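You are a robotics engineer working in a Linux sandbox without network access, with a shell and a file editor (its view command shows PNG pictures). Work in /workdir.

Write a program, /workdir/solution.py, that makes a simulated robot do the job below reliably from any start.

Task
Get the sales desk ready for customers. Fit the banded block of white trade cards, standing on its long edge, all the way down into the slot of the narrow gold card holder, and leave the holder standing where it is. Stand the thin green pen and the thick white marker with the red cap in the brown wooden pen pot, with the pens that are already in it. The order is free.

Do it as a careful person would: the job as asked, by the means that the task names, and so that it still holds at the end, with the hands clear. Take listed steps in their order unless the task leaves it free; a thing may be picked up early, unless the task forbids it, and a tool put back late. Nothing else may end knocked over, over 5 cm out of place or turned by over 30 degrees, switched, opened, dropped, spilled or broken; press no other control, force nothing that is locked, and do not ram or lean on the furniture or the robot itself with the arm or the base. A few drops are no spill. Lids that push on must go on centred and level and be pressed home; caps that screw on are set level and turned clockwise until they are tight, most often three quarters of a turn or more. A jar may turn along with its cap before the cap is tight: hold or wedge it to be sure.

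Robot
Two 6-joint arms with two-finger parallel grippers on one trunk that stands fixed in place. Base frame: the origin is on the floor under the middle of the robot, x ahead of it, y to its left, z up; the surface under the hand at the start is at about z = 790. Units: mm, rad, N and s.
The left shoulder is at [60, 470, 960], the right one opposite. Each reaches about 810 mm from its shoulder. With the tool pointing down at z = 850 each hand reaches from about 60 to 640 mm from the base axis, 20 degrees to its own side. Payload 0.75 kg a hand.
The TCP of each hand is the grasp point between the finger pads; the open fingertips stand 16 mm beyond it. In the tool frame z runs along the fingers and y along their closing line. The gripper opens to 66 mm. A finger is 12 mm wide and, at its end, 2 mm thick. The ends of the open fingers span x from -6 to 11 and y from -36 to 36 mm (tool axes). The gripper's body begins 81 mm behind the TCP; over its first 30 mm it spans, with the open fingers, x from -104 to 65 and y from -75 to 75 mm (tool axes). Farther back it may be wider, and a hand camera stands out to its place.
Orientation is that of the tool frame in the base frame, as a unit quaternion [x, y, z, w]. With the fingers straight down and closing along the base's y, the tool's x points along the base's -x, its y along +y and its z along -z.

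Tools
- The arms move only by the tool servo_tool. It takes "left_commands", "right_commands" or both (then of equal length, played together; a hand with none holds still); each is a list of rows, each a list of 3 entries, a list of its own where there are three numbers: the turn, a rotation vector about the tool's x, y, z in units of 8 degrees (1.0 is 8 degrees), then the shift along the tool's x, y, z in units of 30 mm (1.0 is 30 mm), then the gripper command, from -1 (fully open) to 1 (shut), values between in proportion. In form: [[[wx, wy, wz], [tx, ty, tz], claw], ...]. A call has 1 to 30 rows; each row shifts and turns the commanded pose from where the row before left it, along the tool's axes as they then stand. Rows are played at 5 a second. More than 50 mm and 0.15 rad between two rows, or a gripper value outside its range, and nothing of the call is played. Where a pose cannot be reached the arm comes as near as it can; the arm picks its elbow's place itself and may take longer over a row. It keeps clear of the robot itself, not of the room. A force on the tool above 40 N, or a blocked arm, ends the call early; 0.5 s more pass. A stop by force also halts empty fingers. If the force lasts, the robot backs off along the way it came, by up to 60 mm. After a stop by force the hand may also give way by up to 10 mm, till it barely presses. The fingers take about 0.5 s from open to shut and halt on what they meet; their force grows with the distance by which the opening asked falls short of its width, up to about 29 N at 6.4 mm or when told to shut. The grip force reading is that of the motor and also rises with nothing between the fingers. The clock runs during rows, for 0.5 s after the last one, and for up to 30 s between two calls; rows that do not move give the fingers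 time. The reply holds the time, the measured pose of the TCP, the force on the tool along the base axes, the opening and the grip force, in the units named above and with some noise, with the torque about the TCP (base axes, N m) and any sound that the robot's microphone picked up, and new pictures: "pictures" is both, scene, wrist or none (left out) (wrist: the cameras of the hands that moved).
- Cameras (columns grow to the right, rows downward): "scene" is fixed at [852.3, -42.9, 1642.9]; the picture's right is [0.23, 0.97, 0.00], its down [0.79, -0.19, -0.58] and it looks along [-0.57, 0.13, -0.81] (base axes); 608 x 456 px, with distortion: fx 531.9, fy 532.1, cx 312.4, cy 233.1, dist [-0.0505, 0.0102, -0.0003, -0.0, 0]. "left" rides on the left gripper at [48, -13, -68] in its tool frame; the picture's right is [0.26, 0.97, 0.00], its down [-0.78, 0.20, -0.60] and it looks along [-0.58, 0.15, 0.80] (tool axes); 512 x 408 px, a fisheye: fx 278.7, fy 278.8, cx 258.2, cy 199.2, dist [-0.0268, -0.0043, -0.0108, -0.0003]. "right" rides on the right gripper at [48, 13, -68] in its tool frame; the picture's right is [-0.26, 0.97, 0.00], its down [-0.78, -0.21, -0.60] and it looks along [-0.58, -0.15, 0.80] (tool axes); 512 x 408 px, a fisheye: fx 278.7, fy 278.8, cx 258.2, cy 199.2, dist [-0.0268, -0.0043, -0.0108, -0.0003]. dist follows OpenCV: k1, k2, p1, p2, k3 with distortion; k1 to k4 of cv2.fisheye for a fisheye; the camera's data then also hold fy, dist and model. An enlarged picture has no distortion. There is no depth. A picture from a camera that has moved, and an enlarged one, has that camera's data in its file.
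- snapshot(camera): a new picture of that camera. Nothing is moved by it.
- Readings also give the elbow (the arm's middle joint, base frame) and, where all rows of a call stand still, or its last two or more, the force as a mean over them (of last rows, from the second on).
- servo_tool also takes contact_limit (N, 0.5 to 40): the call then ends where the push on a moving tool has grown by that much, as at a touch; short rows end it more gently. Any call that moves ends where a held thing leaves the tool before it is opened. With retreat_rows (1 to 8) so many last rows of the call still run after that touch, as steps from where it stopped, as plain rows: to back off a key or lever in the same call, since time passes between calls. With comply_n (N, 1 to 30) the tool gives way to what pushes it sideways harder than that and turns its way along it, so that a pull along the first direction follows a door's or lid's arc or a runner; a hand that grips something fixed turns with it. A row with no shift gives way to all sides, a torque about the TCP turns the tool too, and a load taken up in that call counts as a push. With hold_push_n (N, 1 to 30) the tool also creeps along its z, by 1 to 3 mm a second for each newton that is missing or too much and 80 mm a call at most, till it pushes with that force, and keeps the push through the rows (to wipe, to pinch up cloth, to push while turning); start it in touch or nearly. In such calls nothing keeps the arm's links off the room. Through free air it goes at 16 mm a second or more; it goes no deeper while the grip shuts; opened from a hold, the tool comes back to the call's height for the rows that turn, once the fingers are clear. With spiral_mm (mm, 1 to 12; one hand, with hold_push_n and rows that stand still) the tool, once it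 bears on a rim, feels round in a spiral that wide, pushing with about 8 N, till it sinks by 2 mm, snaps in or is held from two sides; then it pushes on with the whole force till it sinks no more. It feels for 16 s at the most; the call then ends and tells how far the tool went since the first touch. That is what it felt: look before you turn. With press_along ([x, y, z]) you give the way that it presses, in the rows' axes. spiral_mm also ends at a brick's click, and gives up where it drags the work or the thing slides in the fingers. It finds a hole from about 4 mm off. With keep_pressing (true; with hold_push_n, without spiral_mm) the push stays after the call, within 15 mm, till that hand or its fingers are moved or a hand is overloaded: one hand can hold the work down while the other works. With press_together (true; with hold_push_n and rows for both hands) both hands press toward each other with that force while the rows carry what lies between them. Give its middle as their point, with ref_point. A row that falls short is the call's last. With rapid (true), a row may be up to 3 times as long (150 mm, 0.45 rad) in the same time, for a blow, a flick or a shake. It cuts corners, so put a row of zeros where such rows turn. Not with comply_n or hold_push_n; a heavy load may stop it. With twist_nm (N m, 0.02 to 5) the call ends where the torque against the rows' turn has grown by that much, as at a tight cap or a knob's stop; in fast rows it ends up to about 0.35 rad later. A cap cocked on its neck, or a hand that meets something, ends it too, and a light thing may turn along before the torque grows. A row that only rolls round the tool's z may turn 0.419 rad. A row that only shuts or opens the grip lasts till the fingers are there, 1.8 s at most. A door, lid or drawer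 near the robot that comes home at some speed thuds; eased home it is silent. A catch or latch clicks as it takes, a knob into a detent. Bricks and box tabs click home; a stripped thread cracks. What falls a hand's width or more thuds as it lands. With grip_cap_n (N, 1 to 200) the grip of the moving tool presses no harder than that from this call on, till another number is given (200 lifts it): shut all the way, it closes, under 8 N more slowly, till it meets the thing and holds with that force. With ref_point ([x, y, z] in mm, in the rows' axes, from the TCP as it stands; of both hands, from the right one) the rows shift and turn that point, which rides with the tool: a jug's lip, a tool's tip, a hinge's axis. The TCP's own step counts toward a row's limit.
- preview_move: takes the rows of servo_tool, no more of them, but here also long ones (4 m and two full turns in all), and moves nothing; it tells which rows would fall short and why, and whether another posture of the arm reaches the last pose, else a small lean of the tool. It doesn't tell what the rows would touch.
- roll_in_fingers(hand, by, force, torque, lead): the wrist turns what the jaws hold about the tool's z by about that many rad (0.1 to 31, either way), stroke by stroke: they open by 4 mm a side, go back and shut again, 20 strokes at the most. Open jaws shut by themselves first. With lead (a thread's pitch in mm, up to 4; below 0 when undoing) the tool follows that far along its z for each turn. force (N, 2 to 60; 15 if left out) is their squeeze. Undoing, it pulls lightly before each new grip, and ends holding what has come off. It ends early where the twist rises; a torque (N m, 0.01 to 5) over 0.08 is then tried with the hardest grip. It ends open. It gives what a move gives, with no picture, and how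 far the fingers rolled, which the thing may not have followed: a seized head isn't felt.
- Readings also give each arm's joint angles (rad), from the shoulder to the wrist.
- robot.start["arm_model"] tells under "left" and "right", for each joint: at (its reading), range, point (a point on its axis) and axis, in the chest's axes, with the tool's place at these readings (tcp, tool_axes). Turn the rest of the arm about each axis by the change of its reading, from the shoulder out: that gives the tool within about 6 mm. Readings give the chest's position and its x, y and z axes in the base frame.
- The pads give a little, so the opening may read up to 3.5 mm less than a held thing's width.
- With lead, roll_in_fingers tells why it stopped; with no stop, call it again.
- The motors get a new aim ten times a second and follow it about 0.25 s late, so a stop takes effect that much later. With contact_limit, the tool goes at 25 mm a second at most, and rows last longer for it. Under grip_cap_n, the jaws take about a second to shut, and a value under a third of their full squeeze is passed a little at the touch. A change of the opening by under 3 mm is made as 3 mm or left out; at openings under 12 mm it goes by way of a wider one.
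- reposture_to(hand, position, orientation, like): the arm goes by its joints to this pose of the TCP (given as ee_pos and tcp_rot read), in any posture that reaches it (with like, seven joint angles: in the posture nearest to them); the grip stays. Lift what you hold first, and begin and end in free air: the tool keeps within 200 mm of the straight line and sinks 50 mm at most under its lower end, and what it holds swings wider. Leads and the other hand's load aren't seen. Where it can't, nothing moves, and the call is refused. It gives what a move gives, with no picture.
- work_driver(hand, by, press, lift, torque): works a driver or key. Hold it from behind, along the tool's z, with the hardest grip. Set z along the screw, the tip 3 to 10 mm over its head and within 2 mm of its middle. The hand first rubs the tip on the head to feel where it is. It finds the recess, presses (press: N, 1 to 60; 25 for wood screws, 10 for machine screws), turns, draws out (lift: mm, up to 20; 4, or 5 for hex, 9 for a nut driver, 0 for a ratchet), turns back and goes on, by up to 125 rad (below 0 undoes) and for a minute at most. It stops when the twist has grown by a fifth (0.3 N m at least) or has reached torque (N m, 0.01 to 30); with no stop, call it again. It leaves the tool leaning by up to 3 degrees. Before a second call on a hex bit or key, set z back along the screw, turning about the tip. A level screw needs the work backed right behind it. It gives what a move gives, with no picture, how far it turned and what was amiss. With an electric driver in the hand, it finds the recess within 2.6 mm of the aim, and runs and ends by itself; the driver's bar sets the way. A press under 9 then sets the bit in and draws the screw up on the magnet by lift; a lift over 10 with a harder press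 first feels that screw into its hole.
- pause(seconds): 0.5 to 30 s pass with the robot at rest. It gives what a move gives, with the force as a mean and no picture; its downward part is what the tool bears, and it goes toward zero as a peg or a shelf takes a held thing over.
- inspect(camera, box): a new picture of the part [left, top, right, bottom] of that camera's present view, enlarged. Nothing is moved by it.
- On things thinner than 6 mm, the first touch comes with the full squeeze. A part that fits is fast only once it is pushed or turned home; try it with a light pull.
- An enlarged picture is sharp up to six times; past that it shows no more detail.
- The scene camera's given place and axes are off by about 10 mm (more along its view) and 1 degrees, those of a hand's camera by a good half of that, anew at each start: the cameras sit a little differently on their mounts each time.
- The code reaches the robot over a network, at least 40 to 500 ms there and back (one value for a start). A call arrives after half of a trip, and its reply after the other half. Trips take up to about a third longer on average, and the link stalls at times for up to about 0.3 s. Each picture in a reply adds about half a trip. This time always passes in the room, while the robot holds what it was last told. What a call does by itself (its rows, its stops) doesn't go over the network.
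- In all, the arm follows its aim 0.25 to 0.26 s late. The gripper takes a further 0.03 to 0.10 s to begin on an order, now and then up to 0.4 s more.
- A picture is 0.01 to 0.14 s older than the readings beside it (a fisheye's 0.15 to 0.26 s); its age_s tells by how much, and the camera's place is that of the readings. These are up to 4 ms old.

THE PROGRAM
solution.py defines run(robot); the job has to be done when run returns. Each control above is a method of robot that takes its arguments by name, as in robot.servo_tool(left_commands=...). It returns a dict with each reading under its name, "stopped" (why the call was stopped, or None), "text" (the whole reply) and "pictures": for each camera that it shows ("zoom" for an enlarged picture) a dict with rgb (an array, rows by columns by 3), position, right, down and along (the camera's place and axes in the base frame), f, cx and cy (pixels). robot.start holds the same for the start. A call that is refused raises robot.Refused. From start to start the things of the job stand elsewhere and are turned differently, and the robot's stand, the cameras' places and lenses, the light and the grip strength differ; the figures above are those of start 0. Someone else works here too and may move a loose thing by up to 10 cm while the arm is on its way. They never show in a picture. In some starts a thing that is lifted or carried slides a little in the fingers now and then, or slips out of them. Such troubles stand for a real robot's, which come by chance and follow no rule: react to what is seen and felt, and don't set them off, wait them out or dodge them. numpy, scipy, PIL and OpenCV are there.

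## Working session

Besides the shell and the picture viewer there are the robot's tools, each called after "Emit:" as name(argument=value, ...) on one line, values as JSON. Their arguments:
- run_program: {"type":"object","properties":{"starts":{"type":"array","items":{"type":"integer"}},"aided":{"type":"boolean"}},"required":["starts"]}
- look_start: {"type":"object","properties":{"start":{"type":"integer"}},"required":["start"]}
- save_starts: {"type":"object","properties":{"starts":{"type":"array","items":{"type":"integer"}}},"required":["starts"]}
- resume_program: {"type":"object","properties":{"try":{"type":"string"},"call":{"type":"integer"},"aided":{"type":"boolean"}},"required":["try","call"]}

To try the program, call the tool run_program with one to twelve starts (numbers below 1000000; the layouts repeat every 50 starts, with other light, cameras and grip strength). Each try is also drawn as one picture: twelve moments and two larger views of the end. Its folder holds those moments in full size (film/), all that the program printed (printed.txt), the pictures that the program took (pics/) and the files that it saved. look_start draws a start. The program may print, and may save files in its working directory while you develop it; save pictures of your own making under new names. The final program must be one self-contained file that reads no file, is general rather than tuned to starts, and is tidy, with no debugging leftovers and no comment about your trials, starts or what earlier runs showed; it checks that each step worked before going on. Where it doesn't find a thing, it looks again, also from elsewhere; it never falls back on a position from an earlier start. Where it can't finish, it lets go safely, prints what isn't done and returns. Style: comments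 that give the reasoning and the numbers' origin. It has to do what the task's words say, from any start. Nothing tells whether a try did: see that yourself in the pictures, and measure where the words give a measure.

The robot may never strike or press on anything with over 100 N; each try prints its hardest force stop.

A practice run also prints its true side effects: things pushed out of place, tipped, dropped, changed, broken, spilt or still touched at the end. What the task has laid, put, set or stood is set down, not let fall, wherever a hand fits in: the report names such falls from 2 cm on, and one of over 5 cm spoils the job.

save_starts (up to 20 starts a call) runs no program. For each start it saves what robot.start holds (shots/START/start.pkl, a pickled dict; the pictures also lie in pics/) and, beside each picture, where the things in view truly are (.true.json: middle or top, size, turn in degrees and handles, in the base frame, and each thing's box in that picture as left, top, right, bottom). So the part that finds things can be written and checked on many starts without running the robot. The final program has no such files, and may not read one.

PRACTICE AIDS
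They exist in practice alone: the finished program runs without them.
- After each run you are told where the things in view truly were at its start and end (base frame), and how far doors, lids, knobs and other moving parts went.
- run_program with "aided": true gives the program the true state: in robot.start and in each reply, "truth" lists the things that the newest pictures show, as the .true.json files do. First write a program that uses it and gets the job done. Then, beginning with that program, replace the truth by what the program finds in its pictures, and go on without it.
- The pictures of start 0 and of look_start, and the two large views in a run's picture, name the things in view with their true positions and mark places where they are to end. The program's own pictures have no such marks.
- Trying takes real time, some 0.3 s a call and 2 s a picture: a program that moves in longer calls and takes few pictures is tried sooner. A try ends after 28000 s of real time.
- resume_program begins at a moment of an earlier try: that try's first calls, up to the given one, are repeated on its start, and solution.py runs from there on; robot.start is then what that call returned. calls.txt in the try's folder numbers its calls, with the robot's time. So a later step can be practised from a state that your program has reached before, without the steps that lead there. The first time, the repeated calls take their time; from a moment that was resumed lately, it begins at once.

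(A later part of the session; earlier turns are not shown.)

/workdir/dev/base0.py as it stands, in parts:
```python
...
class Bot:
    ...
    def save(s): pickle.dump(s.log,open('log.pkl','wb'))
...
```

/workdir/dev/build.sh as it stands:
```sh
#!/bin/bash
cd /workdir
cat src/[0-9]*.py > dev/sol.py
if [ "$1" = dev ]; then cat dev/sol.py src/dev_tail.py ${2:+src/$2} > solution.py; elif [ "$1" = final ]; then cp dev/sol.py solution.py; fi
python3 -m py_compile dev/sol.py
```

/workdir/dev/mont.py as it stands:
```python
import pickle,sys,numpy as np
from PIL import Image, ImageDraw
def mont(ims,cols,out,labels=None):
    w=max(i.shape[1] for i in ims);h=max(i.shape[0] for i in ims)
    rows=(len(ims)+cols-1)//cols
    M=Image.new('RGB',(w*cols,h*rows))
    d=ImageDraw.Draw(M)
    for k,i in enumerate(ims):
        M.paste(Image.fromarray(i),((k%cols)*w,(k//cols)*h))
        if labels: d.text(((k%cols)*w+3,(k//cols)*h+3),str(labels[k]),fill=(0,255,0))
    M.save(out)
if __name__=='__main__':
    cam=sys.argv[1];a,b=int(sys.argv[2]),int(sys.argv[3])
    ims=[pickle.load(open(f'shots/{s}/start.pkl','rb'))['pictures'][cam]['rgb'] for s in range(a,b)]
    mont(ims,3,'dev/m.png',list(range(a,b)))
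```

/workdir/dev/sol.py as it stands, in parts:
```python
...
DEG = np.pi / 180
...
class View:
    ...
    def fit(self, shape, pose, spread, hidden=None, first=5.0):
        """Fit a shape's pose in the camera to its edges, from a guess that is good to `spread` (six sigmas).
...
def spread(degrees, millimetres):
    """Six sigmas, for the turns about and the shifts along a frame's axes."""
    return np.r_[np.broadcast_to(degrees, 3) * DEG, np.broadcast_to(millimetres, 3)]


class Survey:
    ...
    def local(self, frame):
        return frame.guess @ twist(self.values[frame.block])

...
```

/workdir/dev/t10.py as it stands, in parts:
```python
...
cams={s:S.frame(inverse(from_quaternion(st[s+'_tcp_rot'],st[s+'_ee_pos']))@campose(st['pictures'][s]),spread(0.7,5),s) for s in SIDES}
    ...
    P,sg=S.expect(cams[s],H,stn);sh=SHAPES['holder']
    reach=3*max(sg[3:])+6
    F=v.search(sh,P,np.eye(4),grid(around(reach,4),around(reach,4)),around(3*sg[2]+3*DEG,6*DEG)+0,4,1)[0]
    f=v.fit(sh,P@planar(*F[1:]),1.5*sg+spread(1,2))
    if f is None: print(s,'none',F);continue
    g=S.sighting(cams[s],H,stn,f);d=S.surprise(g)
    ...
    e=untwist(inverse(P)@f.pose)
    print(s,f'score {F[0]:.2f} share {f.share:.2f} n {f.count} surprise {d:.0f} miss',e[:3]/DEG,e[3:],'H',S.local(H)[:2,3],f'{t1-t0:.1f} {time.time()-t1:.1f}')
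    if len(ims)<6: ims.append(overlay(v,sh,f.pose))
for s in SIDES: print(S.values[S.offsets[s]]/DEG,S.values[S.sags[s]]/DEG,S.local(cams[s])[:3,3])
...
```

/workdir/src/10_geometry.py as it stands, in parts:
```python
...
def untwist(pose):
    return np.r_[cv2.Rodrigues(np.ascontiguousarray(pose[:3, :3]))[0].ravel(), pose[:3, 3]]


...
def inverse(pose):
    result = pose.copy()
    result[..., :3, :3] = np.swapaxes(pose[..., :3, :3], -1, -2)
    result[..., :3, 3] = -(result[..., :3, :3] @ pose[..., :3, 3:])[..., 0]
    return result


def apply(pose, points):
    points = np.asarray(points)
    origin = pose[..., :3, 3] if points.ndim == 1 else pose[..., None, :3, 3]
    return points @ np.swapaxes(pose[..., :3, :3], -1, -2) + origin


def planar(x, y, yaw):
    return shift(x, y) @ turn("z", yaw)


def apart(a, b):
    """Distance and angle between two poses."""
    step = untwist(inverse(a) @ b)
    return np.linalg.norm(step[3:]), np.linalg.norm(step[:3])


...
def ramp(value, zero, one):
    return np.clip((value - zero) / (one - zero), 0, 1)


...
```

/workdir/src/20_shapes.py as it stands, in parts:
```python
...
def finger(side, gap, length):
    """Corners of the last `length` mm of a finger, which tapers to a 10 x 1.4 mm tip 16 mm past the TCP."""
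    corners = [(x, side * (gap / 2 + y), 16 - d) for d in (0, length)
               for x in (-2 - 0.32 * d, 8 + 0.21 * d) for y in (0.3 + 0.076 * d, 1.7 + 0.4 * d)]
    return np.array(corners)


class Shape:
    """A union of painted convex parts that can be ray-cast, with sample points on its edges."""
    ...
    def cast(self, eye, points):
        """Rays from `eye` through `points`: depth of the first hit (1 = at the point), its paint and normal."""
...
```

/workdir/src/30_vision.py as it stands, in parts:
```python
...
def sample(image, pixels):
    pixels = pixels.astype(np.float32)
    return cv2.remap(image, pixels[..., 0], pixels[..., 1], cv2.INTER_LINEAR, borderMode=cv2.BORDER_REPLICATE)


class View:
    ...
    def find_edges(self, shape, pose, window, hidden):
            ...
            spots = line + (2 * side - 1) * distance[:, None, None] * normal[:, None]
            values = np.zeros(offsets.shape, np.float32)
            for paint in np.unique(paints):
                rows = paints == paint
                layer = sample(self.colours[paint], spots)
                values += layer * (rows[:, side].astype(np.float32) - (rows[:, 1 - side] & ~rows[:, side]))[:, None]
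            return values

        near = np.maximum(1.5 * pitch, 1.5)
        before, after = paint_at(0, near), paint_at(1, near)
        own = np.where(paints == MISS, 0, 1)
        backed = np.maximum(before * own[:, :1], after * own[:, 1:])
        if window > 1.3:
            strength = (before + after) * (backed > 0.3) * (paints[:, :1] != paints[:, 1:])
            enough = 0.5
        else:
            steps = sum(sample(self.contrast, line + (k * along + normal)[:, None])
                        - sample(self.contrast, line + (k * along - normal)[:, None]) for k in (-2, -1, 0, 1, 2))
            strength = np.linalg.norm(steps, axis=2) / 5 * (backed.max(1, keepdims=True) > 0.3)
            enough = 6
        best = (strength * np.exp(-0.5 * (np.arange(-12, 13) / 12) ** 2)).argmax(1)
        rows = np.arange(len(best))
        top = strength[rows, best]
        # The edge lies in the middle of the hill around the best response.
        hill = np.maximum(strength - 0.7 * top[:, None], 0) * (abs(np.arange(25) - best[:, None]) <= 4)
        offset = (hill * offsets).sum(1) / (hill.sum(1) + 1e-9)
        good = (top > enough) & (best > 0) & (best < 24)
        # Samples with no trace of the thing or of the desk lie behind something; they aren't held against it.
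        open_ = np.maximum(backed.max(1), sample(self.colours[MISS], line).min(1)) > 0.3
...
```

View /workdir/dev/m.png

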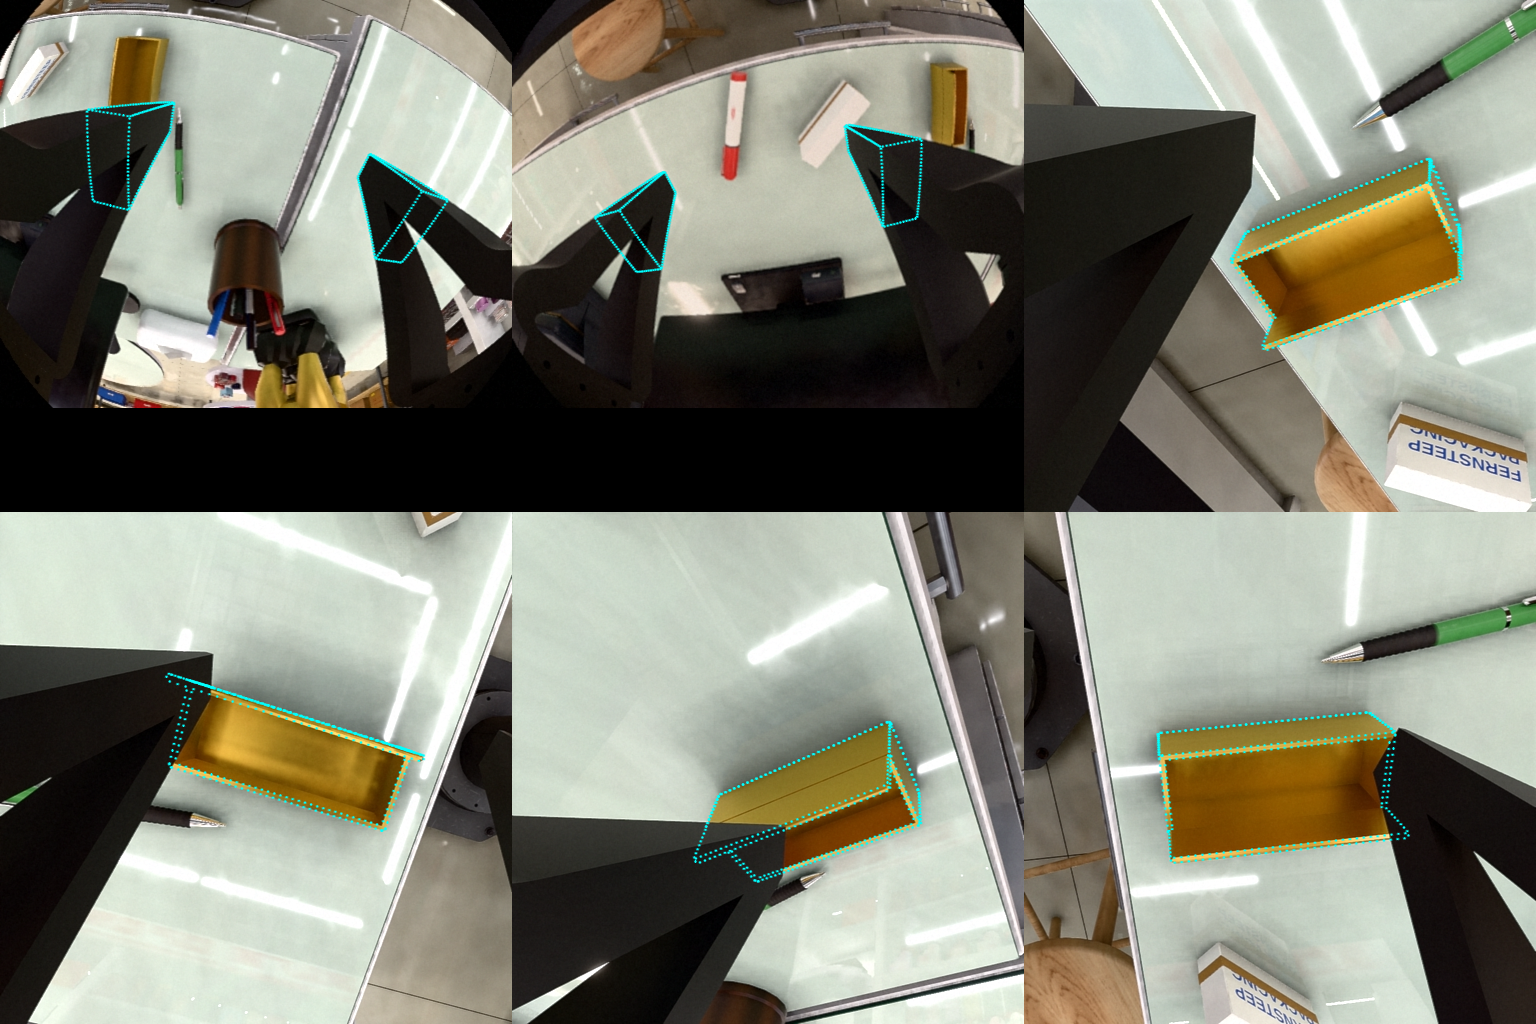

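```bash
cd /workdir; python3 - <<'EOF'
p='/workdir/dev/t10.py'; s=open(p).read()
s=s.replace("    f=v.fit(sh,P@planar(*F[1:]),1.5*sg+spread(1,2))\n",
"""    FF=[v.fit(sh,P@planar(*F[1:]),1.5*sg+spread(.5,2),first=w) for w in (5,2.5,1.2)]+[v.fit(sh,P,1.5*sg+spread(.5,2),first=w) for w in (2.5,1.2)]
    print([f and (round(f.share,2),int(f.count),round(untwist(inverse(P)@f.pose)[0]/DEG)) for f in FF].__repr__().replace('np.float64','').replace(' ',''),end=' ')
    f=max([f for f in FF if f],key=lambda f:f.share,default=None)
""")
s=s.replace("""f'score {F[0]:.2f} share {f.share:.2f} n {f.count} surprise {d:.0f} miss',e[:3]/DEG,e[3:],'H',S.local(H)[:2,3],f'{t1-t0:.1f} {time.time()-t1:.1f}')""","f'{d:.0f}',e[3:].round(1))")
s=s.replace("if len(ims)<6:","if d>15:")
open(p,'w').write(s)
EOF
export OMP_NUM_THREADS=1; timeout 300 python3 dev/t10.py
```

```text
left fingers 0.5356125356125356 188 [-0.    0.    0.01  9.37  1.15 -1.59]
right fingers 0.5775862068965517 201 [ 0.01  0.   -0.    1.64 -4.48  1.23]
[((0.94),338,0),((0.94),337,0),((0.62),231,0),((0.34),130,1),((0.34),131,0)] left 2 [-4.  -2.2 -6.9]
[((0.99),364,-1),((0.99),364,-1),((0.99),364,-1),((0.97),342,-1),((0.63),104,-1)] left 6 [ 2.9 -3.   3.4]
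[((0.92),275,-1),((0.93),278,-1),((0.94),280,-1),((0.92),275,-1),((0.94),281,-1)] left 9 [-0.7 -0.1  1.4]
[((0.98),291,0),((0.98),291,0),((0.98),291,0),((0.98),291,0),((0.98),291,0)] left 7 [ 0.1  0.2 -1.1]
[((0.95),179,-1),((0.95),179,-1),((0.78),149,1),((0.96),180,-1),((0.92),178,-1)] left 2 [-0.7 -1.3 -0.1]
[((0.86),352,3),((0.86),352,3),((0.86),352,3),((0.86),352,3),((0.64),261,2)] left 53 [0.2 2.8 2.9]
[((0.89),290,0),((0.89),290,0),((0.87),283,0),((0.89),289,0),((0.87),282,0)] left 1 [ 0.4 -0.3 -0.2]
[((0.99),235,0),((0.99),235,0),((0.99),235,0),((0.99),235,0),((0.98),232,0)] left 0 [0.1 1.4 0.8]
[((0.99),440,0),((0.99),439,0),((0.99),439,0),((0.99),440,0),((0.99),439,0)] left 1 [ 1.2 -0.2  0.9]
[((0.93),243,0),((0.93),244,0),((0.85),208,0),((0.94),246,0),((0.92),239,0)] left 1 [ 0.1 -0.2  0.3]
[((0.85),300,-1),((0.85),300,-1),((0.83),293,0),((0.85),301,-1),((0.59),204,1)] left 31 [-1.8 -1.7 -1.8]
[((0.93),339,0),((0.93),339,0),((0.93),339,0),((0.93),339,0),((0.93),339,0)] left 2 [-1.5 -0.8 -0.1]
[((0.78),253,1),((0.78),255,1),((0.91),297,1),((0.78),253,1),((0.62),162,0)] left 5 [-1.   1.7  2. ]
[((0.91),328,0),((0.91),327,0),((0.8),281,0),((0.91),327,0),((0.73),259,-3)] left 6 [-0.4 -1.3 -2. ]
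[((0.84),304,0),((0.83),301,0),((0.86),313,0),((0.85),307,0),((0.86),312,0)] left 9 [-1.5 -1.  -1.3]
[((0.88),244,-2),((0.88),245,-2),((0.84),228,-1),((0.85),238,-2),((0.98),170,0)] left 1 [-1.1 -0.1  1.5]
[((0.94),304,0),((0.94),304,0),((0.93),302,0),((0.93),302,0),((0.94),303,0)] left 1 [1.  0.7 0.4]
[((0.92),294,0),((0.92),294,0),((0.91),293,0),((0.91),293,0),((0.91),293,0)] left 3 [ 0.2  0.7 -0.8]
[((0.83),262,0),((0.83),262,0),((0.84),263,0),((0.84),263,0),((0.83),259,0)] left 1 [ 0.3 -1.  -0.6]
[((0.98),316,0),((0.98),316,0),((0.99),320,0),((0.98),317,0),((0.98),317,0)] left 2 [ 0.8 -0.3 -0.6]
[((1.0),324,0),((1.0),324,0),((1.0),324,0),((1.0),324,0),((0.84),273,0)] left 2 [ 2.  -0.1  0.1]
[((0.73),270,5),((0.83),246,0),((0.83),246,0),((0.84),248,0),((0.83),247,0)] left 1 [-0.5 -0.1 -0. ]
[((0.97),252,0),((0.97),251,0),((0.97),253,0),((0.97),251,0),((0.97),251,0)] left 2 [-0.2 -0.9 -1.1]
[((0.96),295,0),((0.96),294,0),((0.96),294,0),((0.96),293,0),((0.97),296,0)] left 1 [ 1.3  0.8 -0. ]
[((0.84),199,0),((0.84),200,0),((0.85),202,0),((0.84),200,0),((0.84),201,0)] left 2 [-0.4 -0.3  1.2]
[((0.94),467,-1),((0.94),467,-1),((0.95),470,-1),((0.94),467,-1),((0.55),267,-1)] left 7 [ 0.3 -2.2 -1.4]
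[((0.81),406,-1),((0.78),390,-1),((0.85),384,-1),((0.91),398,-1),((0.9),395,-1)] left 10 [-0.6 -0.4 -1.2]
[((0.7),219,-1),((0.69),220,-1),((0.75),209,1),((0.93),246,0),((0.52),136,1)] left 3 [-1.1 -1.1  0.7]
[((0.95),215,0),((0.95),215,0),((0.95),215,0),((0.95),215,0),((0.95),215,0)] left 2 [-0.9  0.4 -1.5]
[((1.0),156,0),((1.0),156,0),((1.0),156,0),((1.0),156,0),((1.0),412,0)] left 1 [-0.8  0.6  1.3]
[((0.87),313,0),((0.88),315,0),((0.86),310,0),((0.5),190,-4),((0.51),185,0)] right 4 [-7.2 -0.6 -1.5]
[((0.85),175,1),((0.85),175,1),((0.85),175,1),((0.74),142,-1),((0.48),96,2)] right 18 [-8.   3.8  0.3]
[((0.95),357,0),((0.95),357,0),((0.97),361,0),((0.95),357,0),((0.5),166,1)] right 17 [-0.4  2.5 -1.4]
[((0.9),349,-1),((0.9),350,-1),((0.82),316,0),((0.9),347,0),((0.64),245,1)] right 11 [ 2.  -3.9 -1.5]
[((0.88),456,-3),((0.88),457,-3),((0.86),359,-2),((0.78),350,-3),((0.5),115,-1)] right 39 [-2.  -4.3 -3.6]
[((0.6),262,-4),((0.63),263,-4),((0.51),154,0),((0.84),165,2),((0.8),142,2)] right 24 [2.9 1.8 0.9]
[((0.96),295,0),((0.96),295,0),((0.98),300,0),((0.96),295,0),((0.98),300,0)] right 3 [-0.4  0.4  1.8]
[((0.83),297,0),((0.83),298,0),((0.89),320,0),((0.85),302,1),((0.43),137,1)] right 4 [-0.8  2.2 -2. ]
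[((0.52),233,4),((0.91),293,1),((0.91),293,1),((0.91),293,1),((0.78),250,0)] right 4 [-1.3  0.6  0.2]
[((0.9),288,0),((0.9),288,0),((0.89),287,0),((0.89),285,0),((0.88),284,0)] right 2 [-0.2 -1.   1.1]
[((0.95),261,0),((0.95),261,0),((0.95),262,0),((0.95),261,0),((0.94),260,0)] right 1 [0.  0.7 0.2]
[((0.95),231,0),((0.95),231,0),((0.98),238,0),((0.95),231,0),((0.52),117,-1)] right 2 [-0.7  1.8 -0.2]
[((0.85),271,0),((0.85),271,0),((0.85),270,0),((0.85),271,0),((0.85),270,0)] right 1 [-1.  -0.2 -0.1]
[((0.89),328,0),((0.89),328,0),((0.88),327,0),((0.89),328,0),((0.88),327,0)] right 1 [-0.2 -0.3 -0.5]
[((0.79),194,0),((0.73),159,0),((0.75),162,0),((0.73),159,0),((0.38),81,0)] right 86 [ 4.2  1.4 -1.6]
[((0.96),428,-1),((0.96),428,-1),((0.97),432,-1),((0.96),428,-1),((0.96),429,-1)] right 6 [-0.3 -0.7 -0.2]
[-1.12 -0.51  0.25  2.53  1.9  -0.71] [ 0.    0.   -0.    0.48 -0.04  0.01] [ 36.74 -13.4  -65.5 ]
[ 0.81 -0.24  0.37 -0.84 -0.54 -0.74] [ 0.    0.02  0.    0.15 -0.02  0.02] [ 46.03  17.33 -69.52]
```

```bash
cd /workdir; python3 -c "
from PIL import Image
i=Image.open('dev/m.png');print(i.size);w,h=i.size
i=i.crop((0,0,w,h)).resize((w*3//4,h*3//4),Image.LANCZOS);i.save('dev/m1.png')"
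```

```text
(1536, 1536)
```

View /workdir/dev/m1.png

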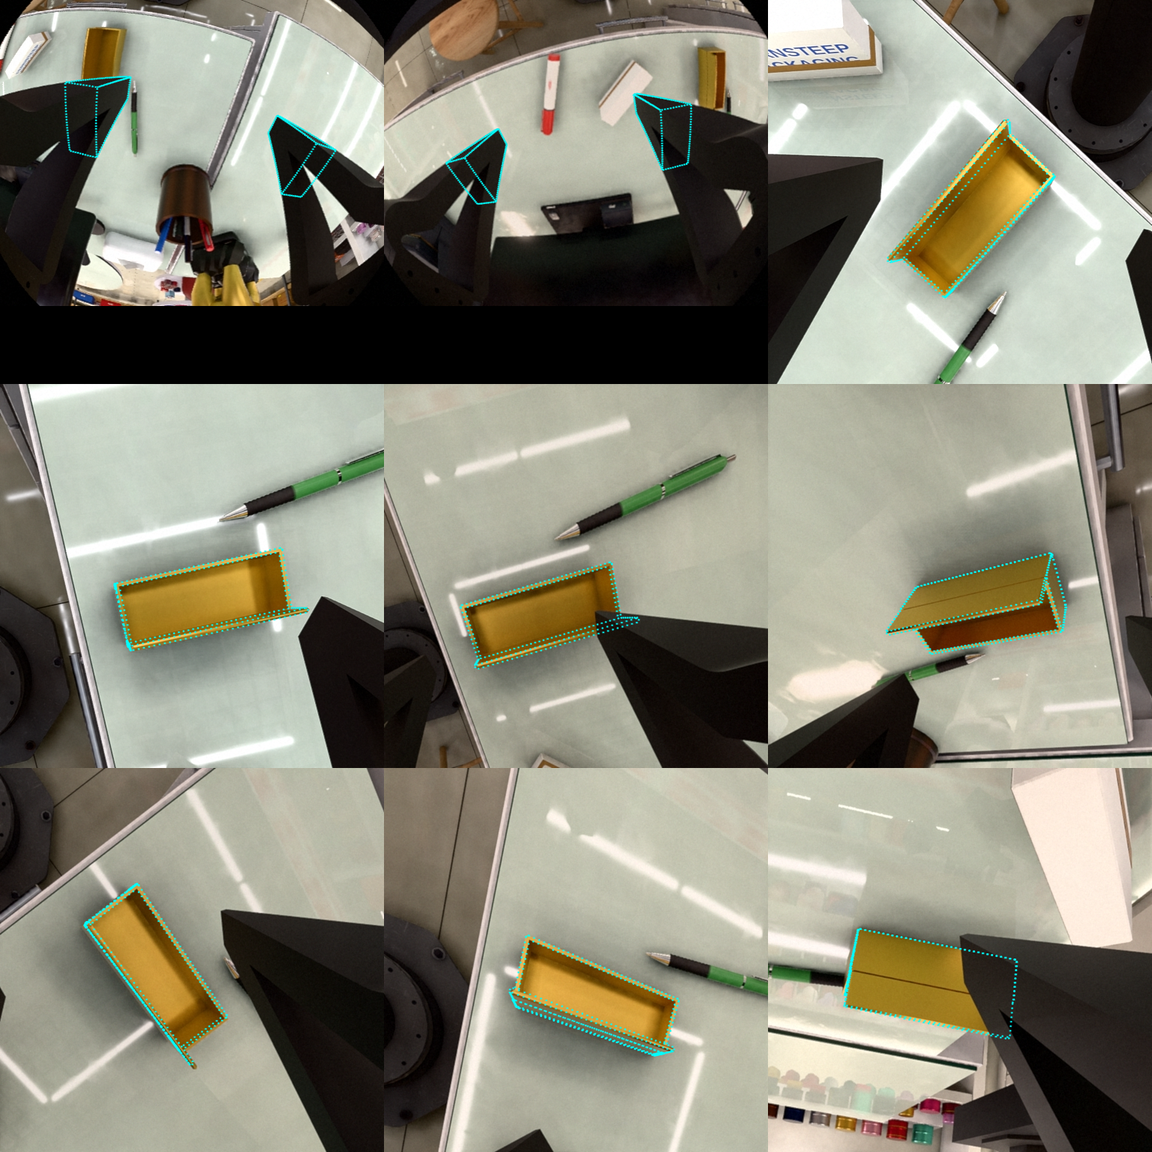

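```bash
cd /workdir; python3 - <<'EOF'
p='/workdir/src/30_vision.py'; s=open(p).read()
old=s[s.index("        if window > 1.3:\n            strength"):s.index("        best = (strength *")]
new='''        outline = paints[:, :1] != paints[:, 1:]
        if window > 1.3:
            strength = (before + after) * (backed > 0.3) * outline
            enough = 0.5
        else:
            steps = sum(sample(self.contrast, line + (k * along + normal)[:, None])
                        - sample(self.contrast, line + (k * along - normal)[:, None]) for k in (-2, -1, 0, 1, 2))
            # An outline has its paint on one side only, a crease on both: that keeps close edges apart.
            fitting = np.where(outline, ramp(before + after, 0.1, 0.8), ramp(before + after, 1.2, 1.8))
            strength = np.linalg.norm(steps, axis=2) / 5 * (0.05 + 0.95 * fitting)
            strength *= backed.max(1, keepdims=True) > 0.3
            enough = 6
'''
s=s.replace(old,new).replace("near = np.maximum(1.5 * pitch, 1.5)","near = np.maximum(1.5 * pitch, 2.0)")
open(p,'w').write(s)
p='/workdir/dev/t10.py'; s=open(p).read()
s=s.replace("    print([f and","    0 and print([f and").replace("    print(s,f'{d:.0f}',e[3:].round(1))","    R.append((f.share,d,*e[:3]/DEG,*e[3:]))").replace("desk={}","R=[]")
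s=s.replace("first=w) for w in (5,2.5,1.2)]","hid,first=w) for w in (5,2.5,1.2)]").replace("first=w) for w in (2.5,1.2)]","hid,first=w) for w in (2.5,1.2)]")
s=s.replace("    reach=3*","    M=S.local(cams[s]);hid=lambda X:HAND.cast(M[:3,3],apply(M,X))[0]<1\n    reach=3*")
s=s.replace("R=[]","R=[];HAND=Shape([(finger(k,63,60)*[1.15,1,1]+[0,0,1.5],'dark') for k in(-1,1)],'dark',1,50)")
s+="\nR=np.array(R);print('surprise',R[:,1].round().astype(int));print('share',R[:,0]);print('rms',np.sqrt((R[np.r_[5:30,35:len(R)],2:]**2).mean(0)))\n"
open(p,'w').write(s)
EOF
export OMP_NUM_THREADS=1; dev/build.sh; timeout 300 python3 dev/t10.py
```

```text
left fingers 0.5982905982905983 210 [-0.    0.    0.01  9.32  1.15 -1.61]
right fingers 0.6045845272206304 211 [ 0.01  0.   -0.    1.62 -4.48  1.2 ]
[-1.13 -0.32  0.1   2.53  1.9  -0.72] [ 0.   -0.01 -0.    0.41 -0.    0.02] [ 36.93 -13.64 -65.53]
[ 0.74 -0.36  0.46 -0.83 -0.57 -0.82] [ 0.    0.02  0.    0.15 -0.03  0.02] [ 46.07  17.39 -69.51]
surprise [ 2  5  8  6  1 38  1  1  1  3 14  2  1  6  6  1  1  4  1  3  2  1  5  1  2  7  7  2  1  1  1  6  2  5 49 19  1  3  4  2  1  2  0  1 60  5]
share [0.88 1.   0.91 1.   0.81 0.8  0.9  0.98 0.99 0.98 0.76 0.94 0.89 0.79 0.74 0.96 0.92 0.92 0.87 0.98 1.   0.8  0.89 0.92 0.84 0.95 0.85 0.89 0.99 1.   0.76 0.87 0.95 0.82 0.87 0.8  0.97 0.89 0.83
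 0.92 0.96 0.96 0.9  0.88 0.74 0.97]
rms [0.74 0.53 0.58 1.22 1.13 1.19]
```

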